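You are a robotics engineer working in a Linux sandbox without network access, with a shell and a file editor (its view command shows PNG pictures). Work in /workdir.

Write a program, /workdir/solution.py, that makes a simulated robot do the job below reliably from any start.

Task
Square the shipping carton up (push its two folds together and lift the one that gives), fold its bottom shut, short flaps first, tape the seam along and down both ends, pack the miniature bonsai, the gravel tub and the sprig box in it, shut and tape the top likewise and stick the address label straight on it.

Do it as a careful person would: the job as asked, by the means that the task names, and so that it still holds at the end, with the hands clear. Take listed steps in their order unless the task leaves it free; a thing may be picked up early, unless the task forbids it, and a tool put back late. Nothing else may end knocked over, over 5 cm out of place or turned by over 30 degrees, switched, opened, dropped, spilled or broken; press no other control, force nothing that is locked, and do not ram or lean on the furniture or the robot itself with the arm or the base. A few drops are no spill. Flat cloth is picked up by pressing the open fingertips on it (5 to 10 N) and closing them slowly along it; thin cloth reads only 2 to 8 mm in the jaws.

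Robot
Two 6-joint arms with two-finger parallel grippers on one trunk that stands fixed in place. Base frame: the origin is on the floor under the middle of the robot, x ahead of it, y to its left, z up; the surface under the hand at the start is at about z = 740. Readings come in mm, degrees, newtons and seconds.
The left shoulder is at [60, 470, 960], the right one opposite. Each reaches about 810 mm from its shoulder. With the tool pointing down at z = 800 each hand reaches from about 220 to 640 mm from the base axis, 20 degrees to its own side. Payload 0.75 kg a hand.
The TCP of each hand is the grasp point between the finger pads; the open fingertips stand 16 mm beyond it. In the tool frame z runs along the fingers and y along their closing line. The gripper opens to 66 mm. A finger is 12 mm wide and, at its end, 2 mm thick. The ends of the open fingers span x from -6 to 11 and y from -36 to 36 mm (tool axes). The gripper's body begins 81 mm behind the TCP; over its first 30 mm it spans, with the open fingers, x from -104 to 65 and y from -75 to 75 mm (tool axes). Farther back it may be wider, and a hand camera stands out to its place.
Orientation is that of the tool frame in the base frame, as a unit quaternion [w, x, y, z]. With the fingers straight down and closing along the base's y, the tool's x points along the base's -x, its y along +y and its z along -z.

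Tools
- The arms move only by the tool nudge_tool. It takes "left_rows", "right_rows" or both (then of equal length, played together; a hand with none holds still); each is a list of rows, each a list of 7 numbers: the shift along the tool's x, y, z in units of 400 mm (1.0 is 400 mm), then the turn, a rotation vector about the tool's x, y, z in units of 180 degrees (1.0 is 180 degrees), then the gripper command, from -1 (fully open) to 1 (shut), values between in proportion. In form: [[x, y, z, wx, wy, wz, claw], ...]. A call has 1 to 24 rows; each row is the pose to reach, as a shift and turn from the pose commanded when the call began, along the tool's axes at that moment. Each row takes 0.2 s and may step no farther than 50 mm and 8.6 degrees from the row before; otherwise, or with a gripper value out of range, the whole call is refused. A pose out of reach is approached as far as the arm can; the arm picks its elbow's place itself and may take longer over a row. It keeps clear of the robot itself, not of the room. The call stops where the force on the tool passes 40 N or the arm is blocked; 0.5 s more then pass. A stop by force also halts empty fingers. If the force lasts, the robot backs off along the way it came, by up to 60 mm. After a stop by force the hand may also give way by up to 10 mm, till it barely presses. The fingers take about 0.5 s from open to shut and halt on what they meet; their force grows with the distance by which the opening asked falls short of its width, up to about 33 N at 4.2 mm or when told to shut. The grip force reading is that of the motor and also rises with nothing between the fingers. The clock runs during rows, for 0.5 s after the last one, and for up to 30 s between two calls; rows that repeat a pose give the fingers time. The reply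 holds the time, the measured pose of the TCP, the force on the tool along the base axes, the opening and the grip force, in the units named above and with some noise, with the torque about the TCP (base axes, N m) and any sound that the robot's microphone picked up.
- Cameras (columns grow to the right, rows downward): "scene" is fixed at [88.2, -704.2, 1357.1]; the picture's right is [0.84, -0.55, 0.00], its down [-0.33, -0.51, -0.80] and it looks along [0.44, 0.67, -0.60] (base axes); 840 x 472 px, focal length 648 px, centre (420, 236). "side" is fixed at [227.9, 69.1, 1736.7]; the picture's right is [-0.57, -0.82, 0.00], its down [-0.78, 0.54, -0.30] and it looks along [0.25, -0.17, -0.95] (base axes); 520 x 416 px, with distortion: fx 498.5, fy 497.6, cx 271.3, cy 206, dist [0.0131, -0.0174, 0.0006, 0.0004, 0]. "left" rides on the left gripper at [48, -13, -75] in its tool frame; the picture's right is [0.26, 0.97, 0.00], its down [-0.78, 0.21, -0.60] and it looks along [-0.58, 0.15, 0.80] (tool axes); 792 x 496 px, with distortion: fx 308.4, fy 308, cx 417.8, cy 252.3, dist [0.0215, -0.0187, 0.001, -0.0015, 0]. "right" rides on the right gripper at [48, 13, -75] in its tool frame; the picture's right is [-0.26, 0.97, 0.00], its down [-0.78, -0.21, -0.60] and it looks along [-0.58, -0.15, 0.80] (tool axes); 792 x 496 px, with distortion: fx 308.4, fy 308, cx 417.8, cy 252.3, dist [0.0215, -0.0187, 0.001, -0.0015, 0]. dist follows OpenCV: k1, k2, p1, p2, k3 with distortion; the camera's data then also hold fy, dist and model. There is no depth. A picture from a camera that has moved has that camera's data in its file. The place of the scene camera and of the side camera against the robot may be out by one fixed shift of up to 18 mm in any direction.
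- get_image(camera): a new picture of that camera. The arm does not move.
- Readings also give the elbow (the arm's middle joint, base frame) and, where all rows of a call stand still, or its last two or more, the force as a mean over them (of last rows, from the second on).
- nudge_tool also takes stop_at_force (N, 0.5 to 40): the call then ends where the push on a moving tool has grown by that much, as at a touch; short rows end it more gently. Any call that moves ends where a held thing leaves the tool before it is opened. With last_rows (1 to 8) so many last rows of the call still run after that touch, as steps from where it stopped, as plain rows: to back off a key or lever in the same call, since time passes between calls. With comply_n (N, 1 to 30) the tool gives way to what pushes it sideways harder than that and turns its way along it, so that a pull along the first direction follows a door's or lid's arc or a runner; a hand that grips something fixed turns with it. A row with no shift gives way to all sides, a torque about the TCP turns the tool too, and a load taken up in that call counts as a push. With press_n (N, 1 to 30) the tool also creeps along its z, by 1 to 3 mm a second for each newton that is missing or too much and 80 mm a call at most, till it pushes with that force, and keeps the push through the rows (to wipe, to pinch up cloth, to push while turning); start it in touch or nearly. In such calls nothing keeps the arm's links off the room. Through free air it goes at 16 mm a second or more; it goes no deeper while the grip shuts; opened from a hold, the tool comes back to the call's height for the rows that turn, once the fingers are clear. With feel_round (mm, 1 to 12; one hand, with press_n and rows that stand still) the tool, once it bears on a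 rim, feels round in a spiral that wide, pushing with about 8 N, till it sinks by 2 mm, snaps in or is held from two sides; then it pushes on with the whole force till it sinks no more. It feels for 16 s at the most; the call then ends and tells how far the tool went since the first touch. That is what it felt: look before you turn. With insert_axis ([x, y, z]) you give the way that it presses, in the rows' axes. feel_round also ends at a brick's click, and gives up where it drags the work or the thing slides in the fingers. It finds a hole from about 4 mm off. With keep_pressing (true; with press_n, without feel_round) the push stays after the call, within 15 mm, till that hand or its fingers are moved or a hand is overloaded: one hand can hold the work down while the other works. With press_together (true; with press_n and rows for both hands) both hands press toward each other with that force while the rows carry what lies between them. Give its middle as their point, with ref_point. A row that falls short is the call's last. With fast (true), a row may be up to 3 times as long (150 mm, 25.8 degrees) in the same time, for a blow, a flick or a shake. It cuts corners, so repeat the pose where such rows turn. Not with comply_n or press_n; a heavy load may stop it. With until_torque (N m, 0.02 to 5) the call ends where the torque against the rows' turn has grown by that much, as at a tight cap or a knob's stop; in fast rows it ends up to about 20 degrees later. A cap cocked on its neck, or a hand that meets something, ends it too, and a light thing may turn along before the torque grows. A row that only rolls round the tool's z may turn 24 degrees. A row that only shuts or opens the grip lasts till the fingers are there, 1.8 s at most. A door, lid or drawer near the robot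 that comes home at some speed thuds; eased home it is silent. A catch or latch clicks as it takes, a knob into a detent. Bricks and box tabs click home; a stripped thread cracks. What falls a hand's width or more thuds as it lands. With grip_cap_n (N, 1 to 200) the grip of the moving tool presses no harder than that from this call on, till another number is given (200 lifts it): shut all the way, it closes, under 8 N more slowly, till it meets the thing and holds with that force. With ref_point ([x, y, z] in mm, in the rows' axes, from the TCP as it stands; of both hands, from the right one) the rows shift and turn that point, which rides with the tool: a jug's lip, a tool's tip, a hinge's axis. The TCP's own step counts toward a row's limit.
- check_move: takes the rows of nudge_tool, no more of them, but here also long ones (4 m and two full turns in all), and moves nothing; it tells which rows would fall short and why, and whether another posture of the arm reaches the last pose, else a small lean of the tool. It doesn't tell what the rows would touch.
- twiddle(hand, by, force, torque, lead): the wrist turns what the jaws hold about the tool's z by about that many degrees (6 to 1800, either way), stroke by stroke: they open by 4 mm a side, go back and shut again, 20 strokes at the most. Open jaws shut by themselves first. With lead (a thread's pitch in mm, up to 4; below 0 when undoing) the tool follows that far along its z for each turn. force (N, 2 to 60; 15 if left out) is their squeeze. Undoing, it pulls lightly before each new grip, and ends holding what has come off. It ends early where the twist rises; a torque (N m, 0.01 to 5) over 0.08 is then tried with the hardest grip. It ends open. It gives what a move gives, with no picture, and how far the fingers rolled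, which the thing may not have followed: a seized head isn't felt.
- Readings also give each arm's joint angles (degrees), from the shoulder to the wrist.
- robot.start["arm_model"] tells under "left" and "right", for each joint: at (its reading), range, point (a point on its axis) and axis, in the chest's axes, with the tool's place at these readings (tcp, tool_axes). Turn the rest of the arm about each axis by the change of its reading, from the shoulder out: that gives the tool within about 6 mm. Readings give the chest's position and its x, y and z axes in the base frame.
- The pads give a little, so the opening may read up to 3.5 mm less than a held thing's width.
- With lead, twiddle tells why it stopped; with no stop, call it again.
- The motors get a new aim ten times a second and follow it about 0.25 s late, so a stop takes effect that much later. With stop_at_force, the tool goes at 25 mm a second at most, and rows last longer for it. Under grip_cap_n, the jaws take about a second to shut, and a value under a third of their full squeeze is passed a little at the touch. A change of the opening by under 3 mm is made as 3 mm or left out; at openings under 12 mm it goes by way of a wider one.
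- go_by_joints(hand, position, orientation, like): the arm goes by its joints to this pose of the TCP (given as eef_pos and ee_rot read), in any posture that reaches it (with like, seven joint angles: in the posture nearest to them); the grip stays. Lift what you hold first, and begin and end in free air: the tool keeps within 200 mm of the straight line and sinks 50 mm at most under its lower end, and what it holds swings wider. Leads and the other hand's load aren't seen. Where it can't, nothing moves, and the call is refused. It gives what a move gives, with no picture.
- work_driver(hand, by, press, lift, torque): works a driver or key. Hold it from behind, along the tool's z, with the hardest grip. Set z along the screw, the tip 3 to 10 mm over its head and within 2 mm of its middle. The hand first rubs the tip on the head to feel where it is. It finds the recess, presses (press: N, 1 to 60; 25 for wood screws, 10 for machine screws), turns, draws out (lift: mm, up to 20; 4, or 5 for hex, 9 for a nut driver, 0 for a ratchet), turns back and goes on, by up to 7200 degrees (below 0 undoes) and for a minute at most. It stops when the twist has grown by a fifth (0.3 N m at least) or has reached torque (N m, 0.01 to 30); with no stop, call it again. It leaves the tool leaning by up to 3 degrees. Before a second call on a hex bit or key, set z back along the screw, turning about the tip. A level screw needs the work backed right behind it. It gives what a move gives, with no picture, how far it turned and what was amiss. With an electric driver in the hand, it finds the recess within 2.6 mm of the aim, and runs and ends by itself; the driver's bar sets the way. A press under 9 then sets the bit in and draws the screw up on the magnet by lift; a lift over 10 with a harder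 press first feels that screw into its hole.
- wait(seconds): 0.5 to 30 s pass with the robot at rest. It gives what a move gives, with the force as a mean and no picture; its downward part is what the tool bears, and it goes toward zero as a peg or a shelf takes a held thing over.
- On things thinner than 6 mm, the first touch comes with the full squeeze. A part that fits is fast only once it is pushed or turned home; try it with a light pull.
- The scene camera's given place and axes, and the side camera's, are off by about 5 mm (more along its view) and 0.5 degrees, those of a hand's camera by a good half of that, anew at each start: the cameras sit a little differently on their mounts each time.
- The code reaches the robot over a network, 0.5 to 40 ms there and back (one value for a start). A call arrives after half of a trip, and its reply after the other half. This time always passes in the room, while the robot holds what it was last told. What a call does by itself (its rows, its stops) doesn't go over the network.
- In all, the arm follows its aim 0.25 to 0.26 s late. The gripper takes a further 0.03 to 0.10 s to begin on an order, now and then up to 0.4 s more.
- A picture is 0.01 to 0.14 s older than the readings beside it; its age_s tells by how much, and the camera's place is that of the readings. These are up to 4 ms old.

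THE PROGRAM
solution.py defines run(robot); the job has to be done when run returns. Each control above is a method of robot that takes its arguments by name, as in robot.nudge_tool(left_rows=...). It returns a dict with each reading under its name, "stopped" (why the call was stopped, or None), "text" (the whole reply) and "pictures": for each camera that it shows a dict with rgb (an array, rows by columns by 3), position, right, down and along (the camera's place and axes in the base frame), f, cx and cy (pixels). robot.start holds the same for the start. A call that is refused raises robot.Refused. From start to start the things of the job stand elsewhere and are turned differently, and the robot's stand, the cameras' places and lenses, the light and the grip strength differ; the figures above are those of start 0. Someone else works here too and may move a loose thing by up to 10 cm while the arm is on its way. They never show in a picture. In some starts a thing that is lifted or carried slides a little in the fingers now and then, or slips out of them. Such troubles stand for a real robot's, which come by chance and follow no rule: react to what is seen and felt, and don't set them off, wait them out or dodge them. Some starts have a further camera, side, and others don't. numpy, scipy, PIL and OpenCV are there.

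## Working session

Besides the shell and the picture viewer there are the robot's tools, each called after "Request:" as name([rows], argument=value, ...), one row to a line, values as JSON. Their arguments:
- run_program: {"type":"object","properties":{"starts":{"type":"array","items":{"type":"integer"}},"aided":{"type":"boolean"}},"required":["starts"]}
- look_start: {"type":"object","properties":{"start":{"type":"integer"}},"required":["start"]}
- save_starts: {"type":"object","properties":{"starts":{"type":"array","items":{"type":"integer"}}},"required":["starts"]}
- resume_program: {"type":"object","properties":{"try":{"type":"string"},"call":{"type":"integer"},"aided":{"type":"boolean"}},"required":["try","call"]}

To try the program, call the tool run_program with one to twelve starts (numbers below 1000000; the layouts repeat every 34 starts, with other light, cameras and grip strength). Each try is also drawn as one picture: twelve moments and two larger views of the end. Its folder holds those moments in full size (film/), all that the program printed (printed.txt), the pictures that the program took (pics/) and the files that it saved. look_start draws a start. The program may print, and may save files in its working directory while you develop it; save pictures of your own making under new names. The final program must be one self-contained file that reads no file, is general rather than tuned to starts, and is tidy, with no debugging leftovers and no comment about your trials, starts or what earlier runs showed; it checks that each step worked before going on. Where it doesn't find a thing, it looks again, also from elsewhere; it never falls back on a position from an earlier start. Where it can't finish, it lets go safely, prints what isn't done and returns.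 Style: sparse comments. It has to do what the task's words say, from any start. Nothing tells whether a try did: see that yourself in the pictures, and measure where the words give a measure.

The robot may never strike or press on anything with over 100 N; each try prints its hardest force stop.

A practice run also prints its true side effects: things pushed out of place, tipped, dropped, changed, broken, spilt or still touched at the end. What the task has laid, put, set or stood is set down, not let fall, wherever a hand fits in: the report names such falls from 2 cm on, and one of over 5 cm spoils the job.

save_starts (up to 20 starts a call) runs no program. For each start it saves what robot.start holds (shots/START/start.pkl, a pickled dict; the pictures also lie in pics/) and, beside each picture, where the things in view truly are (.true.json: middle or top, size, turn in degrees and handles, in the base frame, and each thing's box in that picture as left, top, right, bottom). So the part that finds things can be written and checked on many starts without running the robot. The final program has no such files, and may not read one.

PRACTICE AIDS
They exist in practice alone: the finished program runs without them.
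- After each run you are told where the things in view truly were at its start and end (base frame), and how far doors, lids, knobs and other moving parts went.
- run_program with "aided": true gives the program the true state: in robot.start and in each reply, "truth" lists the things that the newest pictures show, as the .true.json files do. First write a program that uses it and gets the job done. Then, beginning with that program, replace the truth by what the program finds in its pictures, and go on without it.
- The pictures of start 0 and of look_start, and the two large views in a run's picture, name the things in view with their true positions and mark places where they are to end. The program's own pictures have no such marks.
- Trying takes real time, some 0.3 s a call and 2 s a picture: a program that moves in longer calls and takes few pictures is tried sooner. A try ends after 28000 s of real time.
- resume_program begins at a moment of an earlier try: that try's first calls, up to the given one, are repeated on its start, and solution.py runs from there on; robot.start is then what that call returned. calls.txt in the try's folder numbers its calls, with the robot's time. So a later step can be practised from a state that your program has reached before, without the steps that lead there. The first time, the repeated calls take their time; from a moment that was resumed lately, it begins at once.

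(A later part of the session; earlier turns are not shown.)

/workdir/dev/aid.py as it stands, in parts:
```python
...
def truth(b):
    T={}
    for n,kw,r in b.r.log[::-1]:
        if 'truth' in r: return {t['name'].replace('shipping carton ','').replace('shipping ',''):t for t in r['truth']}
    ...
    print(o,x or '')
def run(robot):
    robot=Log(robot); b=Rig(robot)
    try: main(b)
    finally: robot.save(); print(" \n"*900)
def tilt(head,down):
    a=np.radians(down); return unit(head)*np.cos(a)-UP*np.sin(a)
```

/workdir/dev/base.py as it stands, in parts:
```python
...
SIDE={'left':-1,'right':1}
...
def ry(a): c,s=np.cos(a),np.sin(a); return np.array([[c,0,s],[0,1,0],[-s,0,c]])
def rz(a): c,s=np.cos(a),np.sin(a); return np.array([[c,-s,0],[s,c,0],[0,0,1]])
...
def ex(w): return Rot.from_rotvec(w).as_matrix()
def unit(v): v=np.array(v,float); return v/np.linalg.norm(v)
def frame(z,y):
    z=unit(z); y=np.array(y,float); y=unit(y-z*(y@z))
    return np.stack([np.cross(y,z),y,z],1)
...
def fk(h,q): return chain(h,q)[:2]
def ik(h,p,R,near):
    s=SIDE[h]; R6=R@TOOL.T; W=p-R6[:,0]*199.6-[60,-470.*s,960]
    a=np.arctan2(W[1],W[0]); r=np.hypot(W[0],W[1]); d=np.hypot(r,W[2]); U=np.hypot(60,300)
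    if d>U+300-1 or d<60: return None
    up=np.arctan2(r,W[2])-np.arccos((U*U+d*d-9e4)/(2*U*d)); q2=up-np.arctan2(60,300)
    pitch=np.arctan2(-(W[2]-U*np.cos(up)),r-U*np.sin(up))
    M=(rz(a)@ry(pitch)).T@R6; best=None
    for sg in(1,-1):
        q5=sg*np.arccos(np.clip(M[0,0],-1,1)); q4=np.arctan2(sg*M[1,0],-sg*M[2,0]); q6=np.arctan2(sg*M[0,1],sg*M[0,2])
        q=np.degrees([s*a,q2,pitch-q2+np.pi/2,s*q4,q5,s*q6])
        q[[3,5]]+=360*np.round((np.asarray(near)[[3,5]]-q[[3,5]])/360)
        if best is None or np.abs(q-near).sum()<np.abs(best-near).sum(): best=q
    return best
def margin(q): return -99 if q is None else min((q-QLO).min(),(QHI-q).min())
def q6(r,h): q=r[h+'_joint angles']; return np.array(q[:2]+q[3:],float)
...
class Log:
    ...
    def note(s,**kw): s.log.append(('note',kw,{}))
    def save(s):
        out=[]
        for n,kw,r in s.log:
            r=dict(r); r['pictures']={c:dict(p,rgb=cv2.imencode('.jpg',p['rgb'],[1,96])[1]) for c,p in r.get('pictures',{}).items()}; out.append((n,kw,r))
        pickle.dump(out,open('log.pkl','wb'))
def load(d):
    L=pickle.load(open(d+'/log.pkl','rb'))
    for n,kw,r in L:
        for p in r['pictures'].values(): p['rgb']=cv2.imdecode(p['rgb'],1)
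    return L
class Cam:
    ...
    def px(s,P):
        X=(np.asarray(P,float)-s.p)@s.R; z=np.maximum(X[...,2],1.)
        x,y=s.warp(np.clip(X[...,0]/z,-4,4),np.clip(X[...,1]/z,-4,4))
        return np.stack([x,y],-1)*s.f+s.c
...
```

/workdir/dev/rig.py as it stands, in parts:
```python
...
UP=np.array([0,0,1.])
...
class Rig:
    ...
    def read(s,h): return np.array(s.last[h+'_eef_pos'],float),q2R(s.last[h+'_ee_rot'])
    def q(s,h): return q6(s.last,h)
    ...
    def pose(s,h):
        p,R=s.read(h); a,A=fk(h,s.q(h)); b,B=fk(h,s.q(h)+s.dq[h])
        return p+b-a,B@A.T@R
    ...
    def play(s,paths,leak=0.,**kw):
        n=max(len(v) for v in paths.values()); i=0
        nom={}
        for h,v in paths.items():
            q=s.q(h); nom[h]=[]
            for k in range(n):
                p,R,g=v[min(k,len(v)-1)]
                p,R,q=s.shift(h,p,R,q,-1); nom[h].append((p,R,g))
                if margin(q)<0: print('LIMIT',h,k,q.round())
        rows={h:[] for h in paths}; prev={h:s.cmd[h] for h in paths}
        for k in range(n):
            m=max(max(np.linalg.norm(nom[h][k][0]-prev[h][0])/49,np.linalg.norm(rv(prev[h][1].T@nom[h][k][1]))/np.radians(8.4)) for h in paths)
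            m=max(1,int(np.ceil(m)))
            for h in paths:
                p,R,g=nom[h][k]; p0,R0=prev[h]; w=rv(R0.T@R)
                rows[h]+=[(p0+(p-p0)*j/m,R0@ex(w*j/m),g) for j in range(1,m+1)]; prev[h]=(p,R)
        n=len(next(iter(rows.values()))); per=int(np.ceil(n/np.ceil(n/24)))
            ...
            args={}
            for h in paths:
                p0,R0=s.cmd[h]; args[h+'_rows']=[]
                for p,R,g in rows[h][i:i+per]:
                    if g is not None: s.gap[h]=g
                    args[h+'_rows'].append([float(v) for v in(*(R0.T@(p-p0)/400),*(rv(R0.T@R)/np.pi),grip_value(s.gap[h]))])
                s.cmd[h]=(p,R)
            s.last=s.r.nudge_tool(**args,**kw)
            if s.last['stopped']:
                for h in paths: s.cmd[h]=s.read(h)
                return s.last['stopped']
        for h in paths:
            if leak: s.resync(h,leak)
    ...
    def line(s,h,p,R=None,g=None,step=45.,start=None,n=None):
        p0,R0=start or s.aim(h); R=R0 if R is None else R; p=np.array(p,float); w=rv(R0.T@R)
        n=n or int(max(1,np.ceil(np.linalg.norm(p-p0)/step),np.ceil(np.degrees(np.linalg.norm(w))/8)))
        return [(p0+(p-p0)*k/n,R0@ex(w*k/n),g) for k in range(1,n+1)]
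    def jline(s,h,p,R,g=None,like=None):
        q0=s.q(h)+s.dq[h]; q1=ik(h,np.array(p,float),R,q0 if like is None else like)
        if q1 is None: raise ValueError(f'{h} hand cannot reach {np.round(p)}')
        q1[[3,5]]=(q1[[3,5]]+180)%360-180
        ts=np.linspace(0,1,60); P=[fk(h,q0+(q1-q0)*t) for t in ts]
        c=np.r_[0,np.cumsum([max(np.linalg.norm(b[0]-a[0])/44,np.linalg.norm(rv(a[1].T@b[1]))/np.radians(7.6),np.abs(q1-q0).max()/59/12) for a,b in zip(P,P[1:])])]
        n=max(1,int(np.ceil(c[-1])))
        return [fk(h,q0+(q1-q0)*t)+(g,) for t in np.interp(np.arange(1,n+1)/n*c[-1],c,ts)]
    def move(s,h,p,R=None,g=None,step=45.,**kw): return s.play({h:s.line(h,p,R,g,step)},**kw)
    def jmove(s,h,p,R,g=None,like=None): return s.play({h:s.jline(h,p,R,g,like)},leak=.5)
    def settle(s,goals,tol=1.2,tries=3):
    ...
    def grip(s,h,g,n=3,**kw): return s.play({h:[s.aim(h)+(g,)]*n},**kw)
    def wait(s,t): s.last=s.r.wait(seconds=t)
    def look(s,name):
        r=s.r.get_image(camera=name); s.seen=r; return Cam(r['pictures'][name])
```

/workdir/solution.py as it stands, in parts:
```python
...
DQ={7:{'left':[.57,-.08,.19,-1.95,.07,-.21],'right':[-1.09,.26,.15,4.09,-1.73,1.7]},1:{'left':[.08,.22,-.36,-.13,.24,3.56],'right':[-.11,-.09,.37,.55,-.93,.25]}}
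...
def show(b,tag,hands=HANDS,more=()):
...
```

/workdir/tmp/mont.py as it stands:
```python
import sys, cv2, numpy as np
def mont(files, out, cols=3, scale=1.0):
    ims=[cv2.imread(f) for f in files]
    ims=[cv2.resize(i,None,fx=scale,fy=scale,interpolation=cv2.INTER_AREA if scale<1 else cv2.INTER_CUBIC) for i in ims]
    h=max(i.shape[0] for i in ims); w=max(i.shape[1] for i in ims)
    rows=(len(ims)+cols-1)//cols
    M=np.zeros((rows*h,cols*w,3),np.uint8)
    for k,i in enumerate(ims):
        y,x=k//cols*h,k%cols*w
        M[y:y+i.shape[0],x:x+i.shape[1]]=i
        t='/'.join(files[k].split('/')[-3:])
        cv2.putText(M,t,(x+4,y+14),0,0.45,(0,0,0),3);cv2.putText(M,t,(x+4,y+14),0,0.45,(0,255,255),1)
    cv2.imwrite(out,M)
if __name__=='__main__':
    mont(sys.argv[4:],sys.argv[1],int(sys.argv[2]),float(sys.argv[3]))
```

View /workdir/tmp/m1.png

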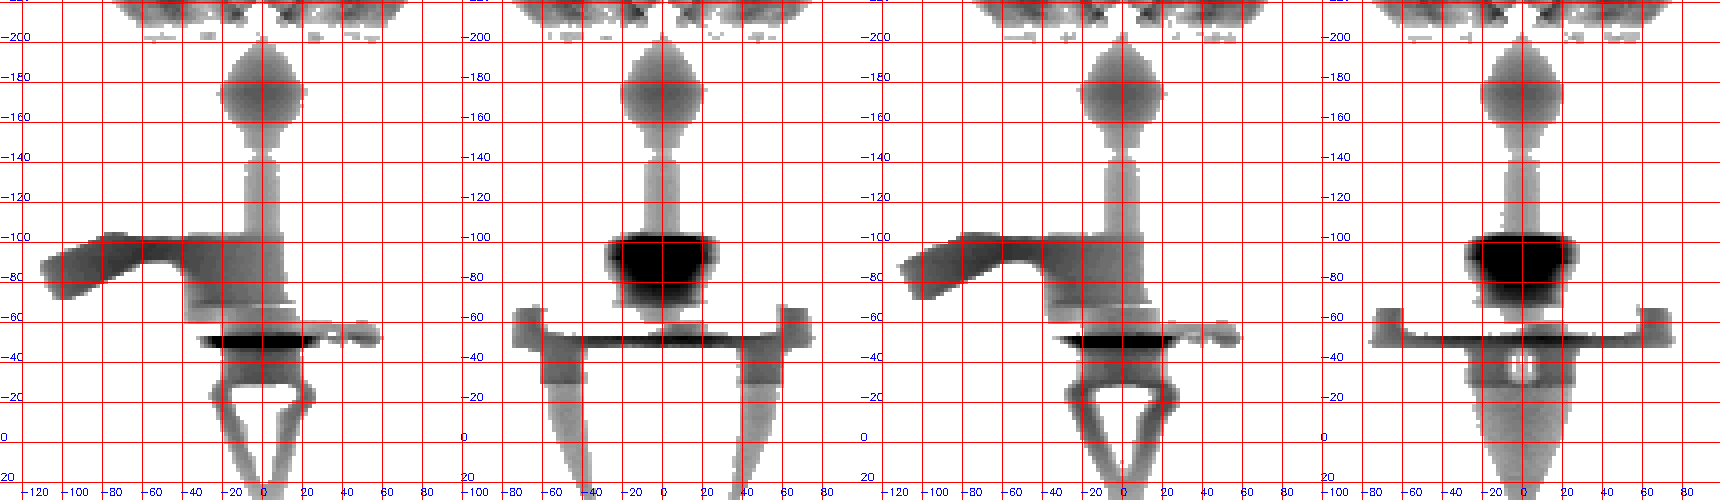

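View /workdir/tmp/m2.png

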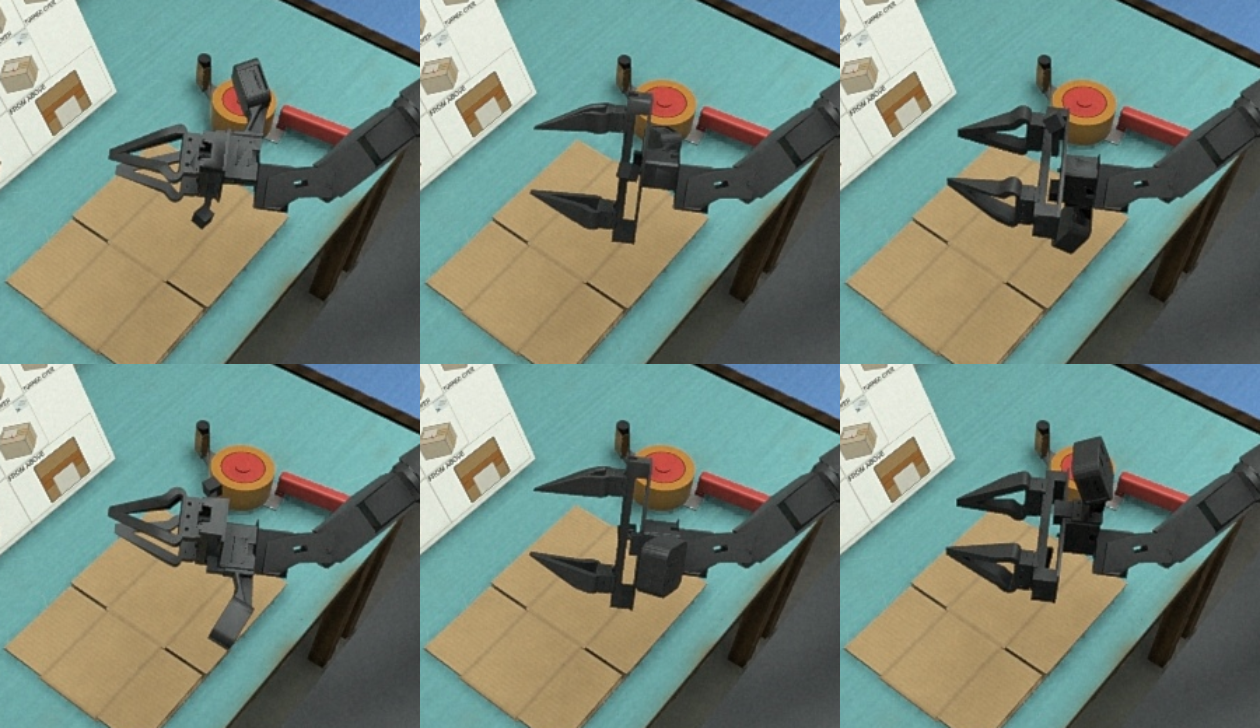

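```bash
cd /workdir
python3 - <<'E'
s=open('dev/base.py').read()
s=s.replace("def ik(h,p,R,near):","def ik(h,p,R,near=None):")
s=s.replace("        q[[3,5]]+=360","        if near is None: return q\n        q[[3,5]]+=360")
open('dev/base.py','w').write(s)
s=open('dev/rig.py').read()
s=s.replace("R,q0 if like is None else like)","R,like)")
s=s.replace("if margin(q)<0: print('LIMIT',h,k,q.round())","if margin(q)<0: raise ValueError(f'{h} joint limit {q.round()}')")
open('dev/rig.py','w').write(s)
E
cat > dev/x_gun.py <<'E'
def best(h,p,z,y):
    c=[frame(z,y),frame(z,-np.array(y))]
    return max(c,key=lambda R:-99 if ik(h,p,R) is None else -abs(ik(h,p,R)[5]))
def main(b):
    b.dq={h:np.array(v) for h,v in DQ[7].items()}
    D=frame([0,0,-1],[0,1,0]); G_=['red tape gun']
    b.jmove('right',[380,-400,950],D,66)
    a=unit([np.cos(np.radians(10)),np.sin(np.radians(10)),0]); n=np.cross(UP,a); H=np.array([375,-489,769.])
    b.jmove('right',H+a*150+UP*130,frame([-.4,0,-1],n)); b.r.note(gun=b.pose('right')); b.look('right')
    b.jmove('right',H+a*30+UP*130,frame([-.4,0,-1],n)); b.r.note(gun=b.pose('right')); b.look('right')
    R=frame(-UP,n); G=H+a*35
    b.jmove('right',G+UP*100,R); b.move('right',G+UP*40); b.settle({'right':(G+UP*40,R)}); b.move('right',G-UP*4,step=15); b.settle({'right':(G-UP*4,R)}); show(b,'at',['right'],G_)
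    b.look('right'); b.grip('right',0,5); show(b,'grip',['right'],G_); print(b.last['right_grasp_force']); b.look('right')
    for k in(10,30,60,120):
        b.move('right',G+UP*k,step=10); b.look('right'); show(b,'lift',['right'],G_); print(b.last['right_torque'])
    b.wait(5); show(b,'wait',['right'],G_); b.look('scene')
E
./mk dev/x_gun.py
```

```text
(no output)
```

Request:
run_program(starts=[7], aided=true)

```text
start 7: the program ran to its end; ended at 26 s after 27 calls; force stops 0; side effects: post gun is still touched; picture: runs/007_start7/film.png
truly, at the start (base frame, mm): shipping carton middle [450.0, -55.0, 742.0], turned -90.0 degrees; miniature bonsai middle [456.0, 315.0, 783.0], turned -162.0 degrees; shipping carton inside top [400.0, -55.0, 818.0], turned -90.0 degrees; gravel tub middle [312.0, 283.0, 771.0], turned 174.0 degrees; sprig box middle [315.0, 152.0, 757.0], turned -12.0 degrees; address label middle [555.0, 220.0, 815.0], turned -90.0 degrees; shipping carton front bottom flap middle [356.0, -55.0, 742.0], turned to 0.0 degrees (shut 90.0, open 0.0); shipping carton left bottom flap middle [360.0, -20.0, 748.0], turned to 0.0 degrees (shut 90.0, open 0.0); shipping carton back bottom flap middle [356.0, -205.0, 751.0], turned to 0.0 degrees (shut 90.0, open 0.0); shipping carton left wall middle [450.0, -20.0, 748.0], turned to 2.0 degrees (shut 90.0, open 0.0); shipping carton back wall middle [450.0, -205.0, 751.0], turned to 178.0 degrees (shut 90.0, open 0.0); label feeder middle [581.0, 220.0, 777.0], turned -90.0 degrees; shipping carton left top flap middle [540.0, -20.0, 748.0], turned to 0.0 degrees (shut 90.0, open 0.0); shipping carton front top flap middle [544.0, -55.0, 742.0], turned to 0.0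 degrees (shut 90.0, open 0.0); shipping carton back top flap middle [544.0, -205.0, 751.0], turned to 0.0 degrees (shut 90.0, open 0.0); red tape gun middle [464.0, -456.0, 769.0], turned 10.0 degrees
truly, at the end (base frame, mm): shipping carton middle [450.0, -55.0, 742.0], turned -90.0 degrees; miniature bonsai middle [456.0, 315.0, 783.0], turned -162.0 degrees; shipping carton inside top [400.0, -55.0, 818.0], turned -90.0 degrees; gravel tub middle [312.0, 283.0, 771.0], turned 174.0 degrees; sprig box middle [315.0, 152.0, 757.0], turned -12.0 degrees; address label middle [555.0, 220.0, 815.0], turned -90.0 degrees; red tape gun middle [453.0, -461.0, 844.0], turned 9.0 degrees; shipping carton right bottom flap middle [360.0, -240.0, 744.0], turned to -0.0 degrees (shut 90.0, open 0.0); shipping carton right wall middle [450.0, -240.0, 744.0], turned to 2.0 degrees (shut 90.0, open 0.0); label feeder middle [581.0, 220.0, 777.0], turned -90.0 degrees; shipping carton back bottom flap middle [356.0, -205.0, 751.0], turned to 0.0 degrees (shut 90.0, open 0.0); shipping carton back wall middle [450.0, -205.0, 751.0], turned to 178.0 degrees (shut 90.0, open 0.0); shipping carton back top flap middle [544.0, -205.0, 751.0], turned to 0.0 degrees (shut 90.0, open 0.0); shipping carton left wall middle [450.0, -20.0, 748.0], turned to 2.0 degrees (shut 90.0, open 0.0); shipping carton left bottom flap middle [360.0, -20.0, 748.0], turned to 0.0 degrees (shut 90.0, open 0.0); shipping carton left top flap middle [540.0, -20.0, 748.0], turned to 0.0 degrees (shut 90.0, open 0.0)
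truly, parts that move: shipping carton front bottom flap turns from 90 (shut) to 0 (open) degrees: 0 at the start, 0 to 0 on the way, 0 at the end; shipping carton left bottom flap turns from 90 (shut) to 0 (open) degrees: 0 at the start, 0 to 0 on the way, 0 at the end; shipping carton back bottom flap turns from 90 (shut) to 0 (open) degrees: 0 at the start, 0 to 0 on the way, 0 at the end; shipping carton left wall turns from 90 (shut) to 0 (open) degrees: 2 at the start, 2 to 2 on the way, 2 at the end; shipping carton back wall turns from 90 (shut) to 0 (open) degrees: 178 at the start, 178 to 178 on the way, 178 at the end; shipping carton left top flap turns from 90 (shut) to 0 (open) degrees: 0 at the start, 0 to 0 on the way, 0 at the end; shipping carton front top flap turns from 90 (shut) to 0 (open) degrees: 0 at the start, 0 to 0 on the way, 0 at the end; shipping carton back top flap turns from 90 (shut) to 0 (open) degrees: 0 at the start, 0 to 0 on the way, 0 at the end
e gun[ 459 -457  773] y10.0 t2 
[-0.15, 0.18, -0.01]
lift #21 r:[ 399. -483.  788.] e[-10.  -0. -11.] F[-0.  0. -7.] o22 | kw178 lw2 rw2 C[450 -55 742] y-90 t0 red tape gun[ 456 -458  786] y10.0 t7 
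[-0.13, 0.05, 0.0]
lift #23 r:[ 399. -483.  816.] e[-11.  -1. -13.] F[-0.  1. -6.] o22 | kw178 lw2 rw2 C[450 -55 742] y-90 t0 red tape gun[ 456 -459  805] y10.0 t14 
[-0.15, 0.18, 0.03]
lift #25 r:[ 399. -484.  875.] e[-10.  -1. -14.] F[-0.  0. -6.] o22 | kw178 lw2 rw2 C[450 -55 742] y-90 t0 red tape gun[ 452 -461  843] y10.0 t32 
[-0.18, 0.11, -0.02]
wait #26 r:[ 400. -484.  877.] e[ -9.  -1. -12.] F[ 0.  1. -6.] o22 | kw178 lw2 rw2 C[450 -55 742] y-90 t0 red tape gun[ 453 -461  844] y9.0 t33
```

```bash
cd /workdir; ./last; P=$(ls -d runs/* | tail -1)/pics; python3 tmp/mont.py tmp/m1.png 2 0.7 $(ls $P/*.png | sed -n '7,8p;12,13p')
```

```text
/workdir/runs/007_start7
at #14 r:[ 408. -481.  764.] e[0. 0. 0.] F[ 1.  0. -0.] o66 | kw178 lw2 C[450 -55 742] y-90 t0 red tape gun[ 464 -456  769] y10.0 t0 
grip #16 r:[ 408. -482.  763.] e[-1. -0. -0.] F[2. 0. 1.] o22 | kw178 lw2 rw2 C[450 -55 742] y-90 t0 red tape gun[ 464 -457  769] y11.0 t0 
26.8
lift #19 r:[ 402. -482.  769.] e[ -7.   1. -10.] F[ 2. -0. -6.] o22 | kw178 lw2 rw2 C[450 -55 742] y-90 t0 red tape gun[ 459 -457  773] y10.0 t2 
[-0.15, 0.18, -0.01]
lift #21 r:[ 399. -483.  788.] e[-10.  -0. -11.] F[-0.  0. -7.] o22 | kw178 lw2 rw2 C[450 -55 742] y-90 t0 red tape gun[ 456 -458  786] y10.0 t7 
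[-0.13, 0.05, 0.0]
lift #23 r:[ 399. -483.  816.] e[-11.  -1. -13.] F[-0.  1. -6.] o22 | kw178 lw2 rw2 C[450 -55 742] y-90 t0 red tape gun[ 456 -459  805] y10.0 t14 
[-0.15, 0.18, 0.03]
lift #25 r:[ 399. -484.  875.] e[-10.  -1. -14.] F[-0.  0. -6.] o22 | kw178 lw2 rw2 C[450 -55 742] y-90 t0 red tape gun[ 452 -461  843] y10.0 t32 
[-0.18, 0.11, -0.02]
wait #26 r:[ 400. -484.  877.] e[ -9.  -1. -12.] F[ 0.  1. -6.] o22 | kw178 lw2 rw2 C[450 -55 742] y-90 t0 red tape gun[ 453 -461  844] y9.0 t33 
```

View /workdir/tmp/m1.png

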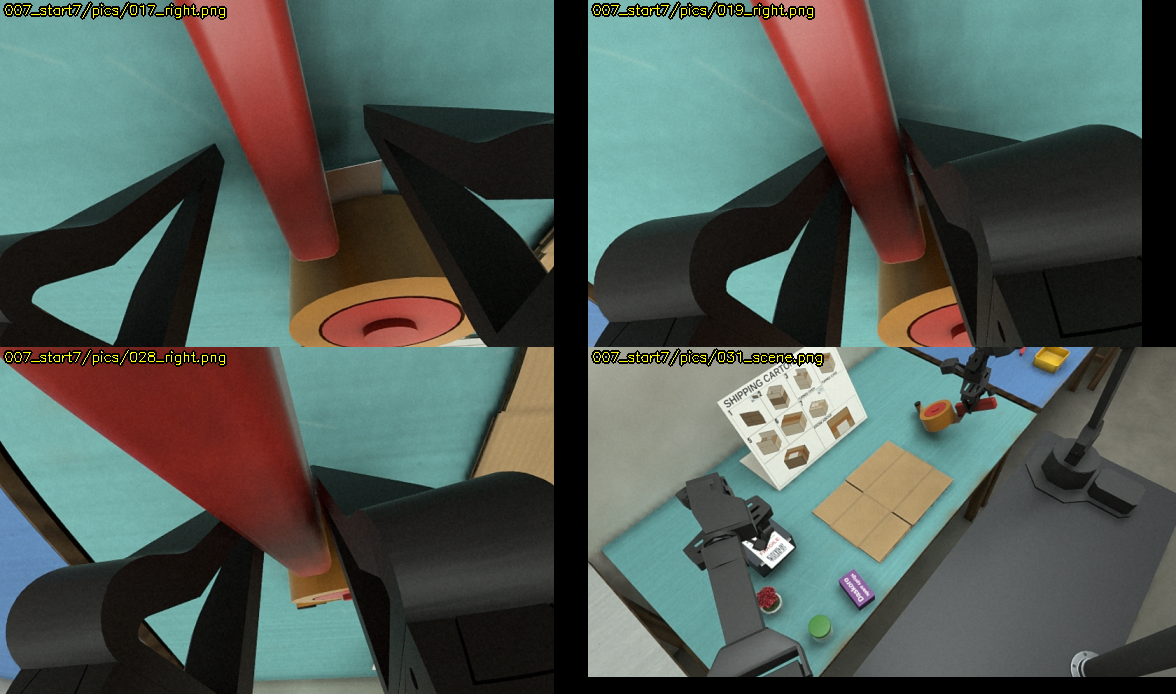

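```bash
cd /workdir; cat >> dev/base.py <<'E'
def truecam(pic,rd,h,dq,mount=(0,0,0,0,0,0)):
    c=Cam(pic); q=q6(rd,h); a,A=fk(h,q); b,B=fk(h,q+dq); m=np.array(mount,float)
    b=b+B@m[:3]; B=B@ex(np.radians(m[3:]))
    c.p=b+B@A.T@(c.p-a); c.R=B@A.T@c.R; return c
def rect(cam,o,u,v,ur,vr,s=2.):
    U,V=np.meshgrid(np.arange(ur[0],ur[1],1/s),np.arange(vr[1],vr[0],-1/s))
    uv=cam.px(np.array(o)+U[...,None]*u+V[...,None]*v).astype(np.float32)
    return cv2.remap(cam.rgb,uv[...,0],uv[...,1],cv2.INTER_CUBIC)
def grid(im,ur,vr,s,d=20):
    im=np.ascontiguousarray(im[...,::-1]); o=im.copy()
    for x in range(int(np.ceil(ur[0]/d))*d,int(ur[1]),d):
        cv2.line(o,(int((x-ur[0])*s),0),(int((x-ur[0])*s),9999),(255,255,255)); 
    for y in range(int(np.ceil(vr[0]/d))*d,int(vr[1]),d):
        cv2.line(o,(0,int((vr[1]-y)*s)),(9999,int((vr[1]-y)*s)),(255,255,255))
    im=cv2.addWeighted(im,.7,o,.3,0)
    for x in range(int(np.ceil(ur[0]/d))*d,int(ur[1]),d): cv2.putText(im,str(x),(int((x-ur[0])*s)+1,10),0,.35,(0,255,255))
    for y in range(int(np.ceil(vr[0]/d))*d,int(vr[1]),d): cv2.putText(im,str(y),(0,int((vr[1]-y)*s)-2),0,.35,(0,255,255))
    return im
E
cat > tmp/g1.py <<'E'
import sys; sys.path.insert(0,'dev')
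from base import *
L=load('runs/007_start7'); a=rz(np.radians(10))[:,0]; n=rz(np.radians(10))[:,1]; out=[]
for i,(nm,kw,r) in enumerate(L):
    if nm=='note' and 'gun' in kw:
        c=truecam(L[i+1][2]['pictures']['right'],L[i-1][2],'right',np.array([-1.09,.26,.15,4.09,-1.73,1.7]),[-2.53,-2.76,-2.22,-0.55,-0.65,0.57]); print((c.p-[464,-456,740])@np.array([a,n,[0,0,1]]).T)
        z=798 if not out else 786
        out.append(grid(rect(c,[464,-456,z],a,n,(-170,180),(-80,80),3),(-170,180),(-80,80),3))
cv2.imwrite('tmp/m1.png',np.vstack(out))
E
python3 tmp/g1.py
```

```text
[ 39.41301921 -10.52212691 248.73122472]
[-76.19139852 -12.42554727 246.28838385]
```

View /workdir/tmp/m1.png

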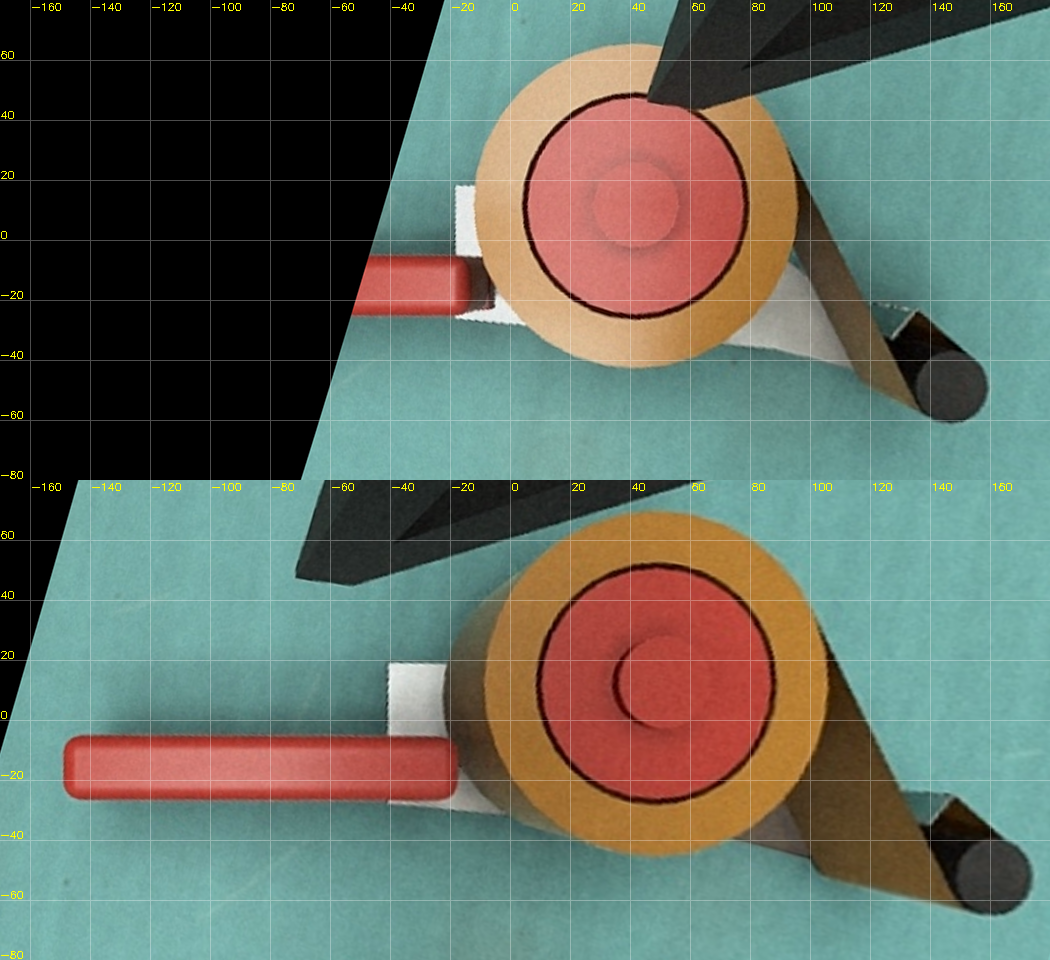

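```bash
cd /workdir
cat >> dev/aid.py <<'E'
def best(h,p,z,y):
    c=[frame(z,y),frame(z,-np.array(y))]
    return max(c,key=lambda R:-999 if ik(h,p,R) is None else -abs(ik(h,p,R)[5]))
def camlook(h,eye,target,roll=0.,axis=(-.3,0,.95)):
    ax=unit([axis[0],axis[1]-.1*SIDE[h],axis[2]]); d=unit(np.array(target,float)-eye); bestv=None
    A=frame(ax,[0,1,0])
    for a in range(0,360,15):
        R=frame(d,np.cross(d,[.3,.2,1]))@rz(np.radians(a))@A.T; p=eye-R@[48,13*SIDE[h],-75]; q=ik(h,p,R)
        if q is None or q[4]<15 or abs(q[3])>150: continue
        sc=-abs(q[5]-roll)-max(0,40-q[2])*5
        if bestv is None or sc>bestv[0]: bestv=(sc,p,R)
    return bestv[1:]
E
cat > dev/x_gun.py <<'E'
G_=['red tape gun']
BETA=np.radians(55)
GP=np.array([-55,-17,-3.]); GR=frame([np.cos(BETA),0,-np.sin(BETA)],[0,1,0]); ROL=np.array([144,-50,0.])
def gunpose(roller,P,phi):
    f=np.radians(phi); a=-(P*np.cos(f)+UP*np.sin(f)); bb=-P*np.sin(f)+UP*np.cos(f); G=np.stack([a,bb,np.cross(a,bb)],1)
    return np.array(roller)+G@(GP-ROL),G@GR
def main(b):
    b.dq={h:np.array(v) for h,v in DQ[7].items()}
    G0=rz(np.radians(10)); C=np.array([464,-456,769.]); p=C+G0@GP; R=G0@GR
    b.jmove('right',p+UP*120,R,66); b.move('right',p+UP*40); b.settle({'right':(p+UP*40,R)}); b.move('right',p,step=15); b.settle({'right':(p,R)})
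    b.grip('right',0,5); b.look('right'); show(b,'grip',['right'],G_)
    for t0,t1 in((0,30),(30,60),(60,85)):
        b.play({'right':[(p+UP*(215*np.sin(t)+8),G0@ry(t)@GR,None) for t in np.radians(np.linspace(t0,t1,8))]}); show(b,f't{t1}',['right'],G_)
    b.move('right',p+UP*290,G0@ry(np.pi/2)@GR,step=20); show(b,'up',['right'],G_)
    P=np.array([-1.,0,0]); r0=np.array([500,-200,850.])
    b.jmove('right',*gunpose(r0,P,90)); b.look('right'); show(b,'yaw',['right'],G_)
    for eye in([440,-20,900],[340,-50,900]):
        b.jmove('left',*camlook('left',np.array(eye)+[0,60,30.],r0+UP*30)); b.look('left')
    b.jmove('left',*camlook('left',np.array([380,60,930.]),[470,-200,770]))
    r0[2]=790; b.move('right',*gunpose(r0,P,70)); b.settle({'right':gunpose(r0,P,70)}); b.look('left'); show(b,'low',['right'],G_)
    for z in(775,768,763,758,753):
        r0[2]=z; b.move('right',*gunpose(r0,P,70),step=5); show(b,f'z{z}',['right'],G_)
    b.look('left')
    for k in range(4):
        r0+=P*30; b.move('right',*gunpose(r0,P,70),step=5); b.look('left'); show(b,'pull',['right'],G_)
    for k in range(3):
        r0+=UP*20; b.move('right',*gunpose(r0,P,70),step=5); b.look('left'); show(b,'lift',['right'],G_)
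    b.look('scene')
E
./mk dev/x_gun.py
```

```text
(no output)
```

Request:
run_program(starts=[7], aided=true)

```text
start 7: the program crashed; ended at 14 s after 12 calls; force stops 0; side effects: post gun is still touched; picture: runs/008_start7/film.png
truly, at the start (base frame, mm): shipping carton middle [450.0, -55.0, 742.0], turned -90.0 degrees; miniature bonsai middle [456.0, 315.0, 783.0], turned -162.0 degrees; shipping carton inside top [400.0, -55.0, 818.0], turned -90.0 degrees; gravel tub middle [312.0, 283.0, 771.0], turned 174.0 degrees; sprig box middle [315.0, 152.0, 757.0], turned -12.0 degrees; address label middle [555.0, 220.0, 815.0], turned -90.0 degrees; shipping carton front bottom flap middle [356.0, -55.0, 742.0], turned to 0.0 degrees (shut 90.0, open 0.0); shipping carton left bottom flap middle [360.0, -20.0, 748.0], turned to 0.0 degrees (shut 90.0, open 0.0); shipping carton back bottom flap middle [356.0, -205.0, 751.0], turned to 0.0 degrees (shut 90.0, open 0.0); shipping carton left wall middle [450.0, -20.0, 748.0], turned to 2.0 degrees (shut 90.0, open 0.0); shipping carton back wall middle [450.0, -205.0, 751.0], turned to 178.0 degrees (shut 90.0, open 0.0); label feeder middle [581.0, 220.0, 777.0], turned -90.0 degrees; shipping carton left top flap middle [540.0, -20.0, 748.0], turned to 0.0 degrees (shut 90.0, open 0.0); shipping carton front top flap middle [544.0, -55.0, 742.0], turned to 0.0 degrees (shut 90.0, open 0.0); shipping carton back top flap middle [544.0, -205.0, 751.0], turned to 0.0 degrees (shut 90.0, open 0.0); red tape gun middle [464.0, -456.0, 769.0], turned 10.0 degrees
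truly, at the end (base frame, mm): shipping carton middle [450.0, -55.0, 742.0], turned -90.0 degrees; miniature bonsai middle [456.0, 315.0, 783.0], turned -162.0 degrees; shipping carton inside top [400.0, -55.0, 818.0], turned -90.0 degrees; gravel tub middle [312.0, 283.0, 771.0], turned 174.0 degrees; sprig box middle [315.0, 152.0, 757.0], turned -12.0 degrees; address label middle [555.0, 220.0, 815.0], turned -90.0 degrees; red tape gun middle [425.0, -460.0, 842.0], turned 11.0 degrees; shipping carton right bottom flap middle [360.0, -240.0, 744.0], turned to -0.0 degrees (shut 90.0, open 0.0); shipping carton right wall middle [450.0, -240.0, 744.0], turned to 2.0 degrees (shut 90.0, open 0.0); label feeder middle [581.0, 220.0, 777.0], turned -90.0 degrees; shipping carton back bottom flap middle [356.0, -205.0, 751.0], turned to 0.0 degrees (shut 90.0, open 0.0); shipping carton back wall middle [450.0, -205.0, 751.0], turned to 178.0 degrees (shut 90.0, open 0.0); shipping carton back top flap middle [544.0, -205.0, 751.0], turned to 0.0 degrees (shut 90.0, open 0.0); shipping carton left wall middle [450.0, -20.0, 748.0], turned to 2.0 degrees (shut 90.0, open 0.0); shipping carton left bottom flap middle [360.0, -20.0, 748.0], turned to 0.0 degrees (shut 90.0, open 0.0); shipping carton left top flap middle [540.0, -20.0, 748.0], turned to 0.0 degrees (shut 90.0, open 0.0)
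truly, parts that move: shipping carton front bottom flap turns from 90 (shut) to 0 (open) degrees: 0 at the start, 0 to 0 on the way, 0 at the end; shipping carton left bottom flap turns from 90 (shut) to 0 (open) degrees: 0 at the start, 0 to 0 on the way, 0 at the end; shipping carton back bottom flap turns from 90 (shut) to 0 (open) degrees: 0 at the start, 0 to 0 on the way, 0 at the end; shipping carton left wall turns from 90 (shut) to 0 (open) degrees: 2 at the start, 2 to 2 on the way, 2 at the end; shipping carton back wall turns from 90 (shut) to 0 (open) degrees: 178 at the start, 178 to 178 on the way, 178 at the end; shipping carton left top flap turns from 90 (shut) to 0 (open) degrees: 0 at the start, 0 to 0 on the way, 0 at the end; shipping carton front top flap turns from 90 (shut) to 0 (open) degrees: 0 at the start, 0 to 0 on the way, 0 at the end; shipping carton back top flap turns from 90 (shut) to 0 (open) degrees: 0 at the start, 0 to 0 on the way, 0 at the end

 
 
 
 
 
 
 
 
 
 
 
 
 
 
 
 
 
 
 
 
 
 
 
 
 
 
 
 
 
 
 
 
 
 
 
 
 
 
 
 
 
 
 
 
 
 
 
 
 
 
 
 
 
 
 
 
 
 
 
 
 
 
 
 
 
 
 
 
 
 
 
 
 
 
 
 
 
 
 
 
 
 
 
 
 
 
 
 
 
 
 
 
 
 
 
 
 
 
 
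 
 
 
 
 
 
 
 
 
 
 
 
 
 
 
 
 
 
 
 
 
 
 
 
 
 
 
 
 
 
 
 
 
 
 
 
 
 
 
 
 
 
 
 
 
 
 
 
 
 
 
 
 
 
 
 
 
 
 
 
 
 
 
 
 
 
 
 
 
 
 
 
 
 
 
 
 
 
 
 
 
 
 
 
 
 
 
 
 
 
 
 
 
 
 
 
 
 
 
 
 
 
 
 
 
 
 
 
 
 
 
 
 
 
 
 
 
 
 
 
 
 
 
 
 
 
 
 
 
 
 
 
 
 
 
 
 
 
 
 
 
 
 
 
 
 
 
 
 
 
 
 
 
 
 
 
 
 
 
 
 
 
 
 
 
 
 
 
 
 
 
 
 
 
 
 
 
 
 
 
 
 
 
 
 
 
 
 
 
 
 
 
 
 
 
 
 
 
 
 
 
 
 
 
 
 
 
 
 
 
 
 
 
 
 
 
 
 
 
 
 
 
 
 
 
 
 
 
 
 
 
 
 
 
 
 
 
 
 
 
 
 
 
 
 
 
 
 
 
 
 
 
 
 
 
 
 
 
 
 
 
 
 
 
 
 
 
 
 
 
 
 
 
 
 
 
 
 
 
 
 
 
 
 
 
 
 
 
 
 
 
 
 
 
 
 
 
 
 
 
 
 
 
 
 
 
 
 
 
 
 
 
 
 
 
 
 
 
 
 
 
 
 
 
 
 
 
 
 
 
 
 
 
 
 
 
 
 
 
 
 
 
 
 
 
 
 
 
 
 
 
 
 
 
 
 
 
 
 
 
 
 
 
 
 
 
 
 
 
 
 
 
 
 
 
 
 
 
 
 
 
 
 
 
 
 
 
 
 
 
 
 
 
 
 
 
 
 
 
 
 
 
 
 
 
 
 
 
 
 
 
 
 
 
 
 
 
 
 
 
 
 
 
 
 
 
 
 
 
 
 
 
 
 
 
 
 
 
 
 
 
 
 
 
 
 
 
 
 
 
 
 
 
 
 
 
 
 
 
 
 
 
 
 
 
 
 
 
 
 
 
 
 
 
 
 
 
 
 
 
 
 
 
 
 
 
 
 
 
 
 
 
 
 
 
 
 
 
 
 
 
 
 
 
 
 
 
 
 
 
 
 
 
 
 
 
 
 
 
 
 
 
 
 
 
 
 
 
 
 
 
 
 
 
 
 
 
 
 
 
 
 
 
 
 
 
 
 
 
 
 
 
 
 
 
 
 
 
 
 
 
 
 
 
 
 
 
 
 
 
 
 
 
 
 
 
 
 
 
 
 
 
 
 
 
 
 
 
 
 
 
 
 
 
 
 
 
 
 
 
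 
 
 
 
 
 
 
 
 
 
 
 
 
 
 
 
 
 
 
 
 
 
 
 
 
 
 
 
 
 
 
 
 
 
 
 
 
 
 
 
 
 
 
 
 
 
 
 
 
 
 
 
 
 
 
 
 
 
 
 
 
 
 
 
 
 
 
 
 
 
 
 
 
 
 
 
 
 
 
 
 
 
 
 
 
 
 
 
 
 
 
 
 
 
 
 
 
 
 
 
 
 
 
 
 
 
 
 
 
 
 
 
 
 
 
 
 
 
 
 
 
 
 
 

Traceback (most recent call last):
  File "solution.py", line 198, in run
    try: main(b)
         ~~~~^^^
  File "solution.py", line 226, in main
    b.play({'right':[(p+UP*(215*np.sin(t)+8),G0@ry(t)@GR,None) for t in np.radians(np.linspace(t0,t1,8))]}); show(b,f't{t1}',['right'],G_)
    ~~~~~~^^^^^^^^^^^^^^^^^^^^^^^^^^^^^^^^^^^^^^^^^^^^^^^^^^^^^^^^^^^^^^^^^^^^^^^^^^^^^^^^^^^^^^^^^^^^^^^^^
  File "solution.py", line 129, in play
    if margin(q)<0: raise ValueError(f'{h} joint limit {q.round()}')
                    ^^^^^^^^^^^^^^^^^^^^^^^^^^^^^^^^^^^^^^^^^^^^^^^^
ValueError: right joint limit [  2.  32.  70.  -8. 127. -10.]
```

```bash
cd /workdir; ./last | sed 's/|.*red/|/'; P=$(ls -d runs/* | tail -1)/pics; python3 tmp/mont.py tmp/m1.png 3 0.7 $(ls $P/*.png | sed -n '6,11p;14,15p;17p')
```

```text
/workdir/runs/008_start7
grip #10 r:[ 412. -482.  765.] e[-1.  1. -1.] F[1. 0. 1.] o22 | tape gun[ 464 -457  769] y11.0 t0 
t30 #11 r:[ 403. -485.  790.] e[ -6.  14. -92.] F[-1. -1. -4.] o22 | tape gun[ 456 -462  787] y9.0 t7 
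t60 #12 r:[ 380. -483.  870.] e[-34.   1. -94.] F[-3. -1. -2.] o22 | tape gun[ 425 -460  842] y11.0 t31 
Traceback (most recent call last):
  File "solution.py", line 198, in run
    try: main(b)
         ~~~~^^^
  File "solution.py", line 226, in main
    b.play({'right':[(p+UP*(215*np.sin(t)+8),G0@ry(t)@GR,None) for t in np.radians(np.linspace(t0,t1,8))]}); show(b,f't{t1}',['right'],G_)
    ~~~~~~^^^^^^^^^^^^^^^^^^^^^^^^^^^^^^^^^^^^^^^^^^^^^^^^^^^^^^^^^^^^^^^^^^^^^^^^^^^^^^^^^^^^^^^^^^^^^^^^^
  File "solution.py", line 129, in play
    if margin(q)<0: raise ValueError(f'{h} joint limit {q.round()}')
                    ^^^^^^^^^^^^^^^^^^^^^^^^^^^^^^^^^^^^^^^^^^^^^^^^
ValueError: right joint limit [  2.  32.  70.  -8. 127. -10.]Traceback (most recent call last):
  File "/workdir/tmp/mont.py", line 15, in <module>
    mont(sys.argv[4:],sys.argv[1],int(sys.argv[2]),float(sys.argv[3]))
    ~~~~^^^^^^^^^^^^^^^^^^^^^^^^^^^^^^^^^^^^^^^^^^^^^^^^^^^^^^^^^^^^^^
  File "/workdir/tmp/mont.py", line 5, in mont
    h=max(i.shape[0] for i in ims); w=max(i.shape[1] for i in ims)
ValueError: max() iterable argument is empty
```

View /workdir/tmp/m1.png

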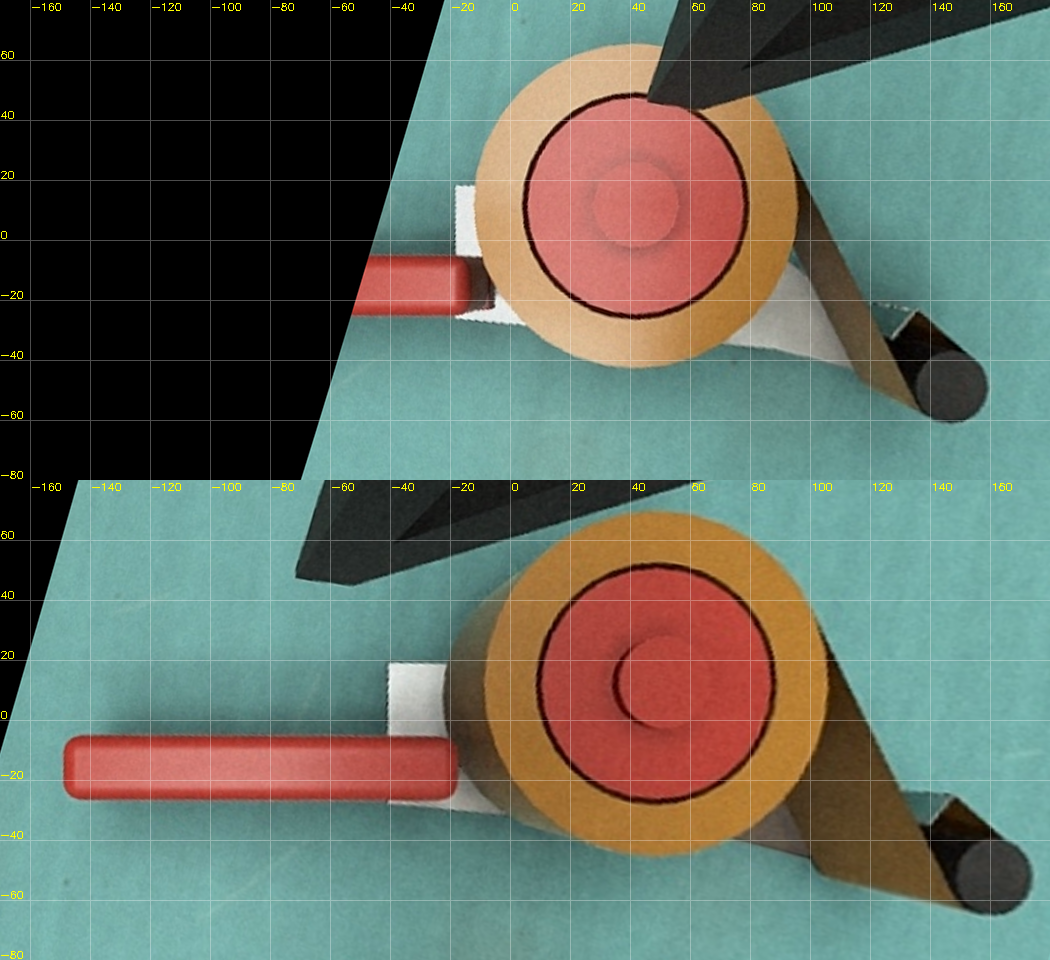

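```bash
cd /workdir; python3 - <<'E'
import sys; sys.path.insert(0,'dev')
from base import *
L=load('runs/008_start7')
for n,kw,r in L[-2:]:
    print(n,len(kw['right_rows']),r['t'],r['stopped'],[l for l in r['text'].split('\n') if not l.startswith(('left','chest'))])
s=open('dev/aid.py').read()
a=s.index('def run(robot)'); b=s.index('def tilt')
s=s[:a]+'''def run(robot):
    import sys,traceback
    old=sys.stdout; sys.stdout=open('out.txt','w')
    robot=Log(robot); b=Rig(robot)
    try: main(b)
    except Exception: print(traceback.format_exc(limit=-3))
    finally: robot.save(); sys.stdout.close(); sys.stdout=old
'''+s[b:]
open('dev/aid.py','w').write(s)
E
sed -i 's/printed.txt/out.txt/' last
```

```text
nudge_tool 8 12.2 None ['t: 12.2', 'right_eef_pos: [402.0, -472.7, 791.3]', 'right_ee_rot: [0.221, -0.141, 0.965, 0.026]', 'right_force: [-0.6, -1.1, -3.7]', 'right_torque: [-0.11, 0.1, -0.01]', 'right_opening: 21.8', 'right_grasp_force: 27.0', 'right_joint angles: [-5.6, 12.8, 0.0, 140.4, 73.7, 9.2, -93.9]', 'right_elbow: [184.1, -482.0, 1238.9]', "right hand out of reach, approached as far as the arm can: row 3 (row 3: the arm can't take that pose from this posture; short by 4.0 mm and 2.0 degrees)", "right joints allow a turn about the tool's z of: [270.0, -80.0]"]
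nudge_tool 8 14.5 None ['t: 14.5', 'right_eef_pos: [374.8, -488.7, 872.2]', 'right_ee_rot: [-0.028, -0.132, 0.991, -0.006]', 'right_force: [-3.3, -0.9, -2.3]', 'right_torque: [-0.09, -0.02, 0.04]', 'right_opening: 21.9', 'right_grasp_force: 27.2', 'right_joint angles: [-2.6, 5.4, 0.0, 121.8, -1.5, 55.9, -17.0]', 'right_elbow: [146.8, -473.9, 1253.1]', "right joints allow a turn about the tool's z of: [190.0, -150.0]"]
```

```bash
cd /workdir; python3 - <<'E'
s=open('dev/rig.py').read()
s=s.replace("""                if margin(q)<0: raise ValueError(f'{h} joint limit {q.round()}')""","""                if margin(q)<0 or abs(q[4])<10: raise ValueError(f'{h} joint limit {q.round()}')""")
s=s.replace("""            if s.last['stopped']:
                for h in paths: s.cmd[h]=s.read(h)
                return s.last['stopped']""","""            why=s.last['stopped'] or next((l for l in s.last['text'].split('\\n') if 'out of reach' in l),None)
            if why:
                print('  !',why)
                for h in paths: s.cmd[h]=s.read(h)
                return why""")
open('dev/rig.py','w').write(s)
s=open('dev/x_gun.py').read()
a=s.index("def main"); b=s.index("    P=np.array([-1.,0,0])")
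s=s[:a]+'''def main(b):
    global GR,GP
    b.dq={h:np.array(v) for h,v in DQ[7].items()}
    G0=rz(np.radians(10)); C=np.array([464,-456,769.]); p=C+G0@GP; R=G0@frame(-UP,[0,1,0])
    b.jmove('right',p+UP*120,R,66); b.move('right',p+UP*40); b.settle({'right':(p+UP*40,R)}); b.move('right',p,step=15); b.settle({'right':(p,R)})
    b.grip('right',0,5); b.look('right'); show(b,'grip',['right'],G_)
    for k in(100,160,220,280):
        b.move('right',p+UP*k,step=15); show(b,f'up{k}',['right'],G_)
    t=truth(b)['red tape gun']; G=rz(np.radians(t['yaw']))@ry(np.radians(t['tilt'])); p,R=b.pose('right'); GP=G.T@(p-t['centre']); GR=G.T@R; print(GP,GR); b.look('right')
'''+s[b:]
s=s.replace("GP=np.array([-55,-17,-3.])","GP=np.array([-50,-17,-3.])")
open('dev/x_gun.py','w').write(s)
E
./mk dev/x_gun.py
```

```text
(no output)
```

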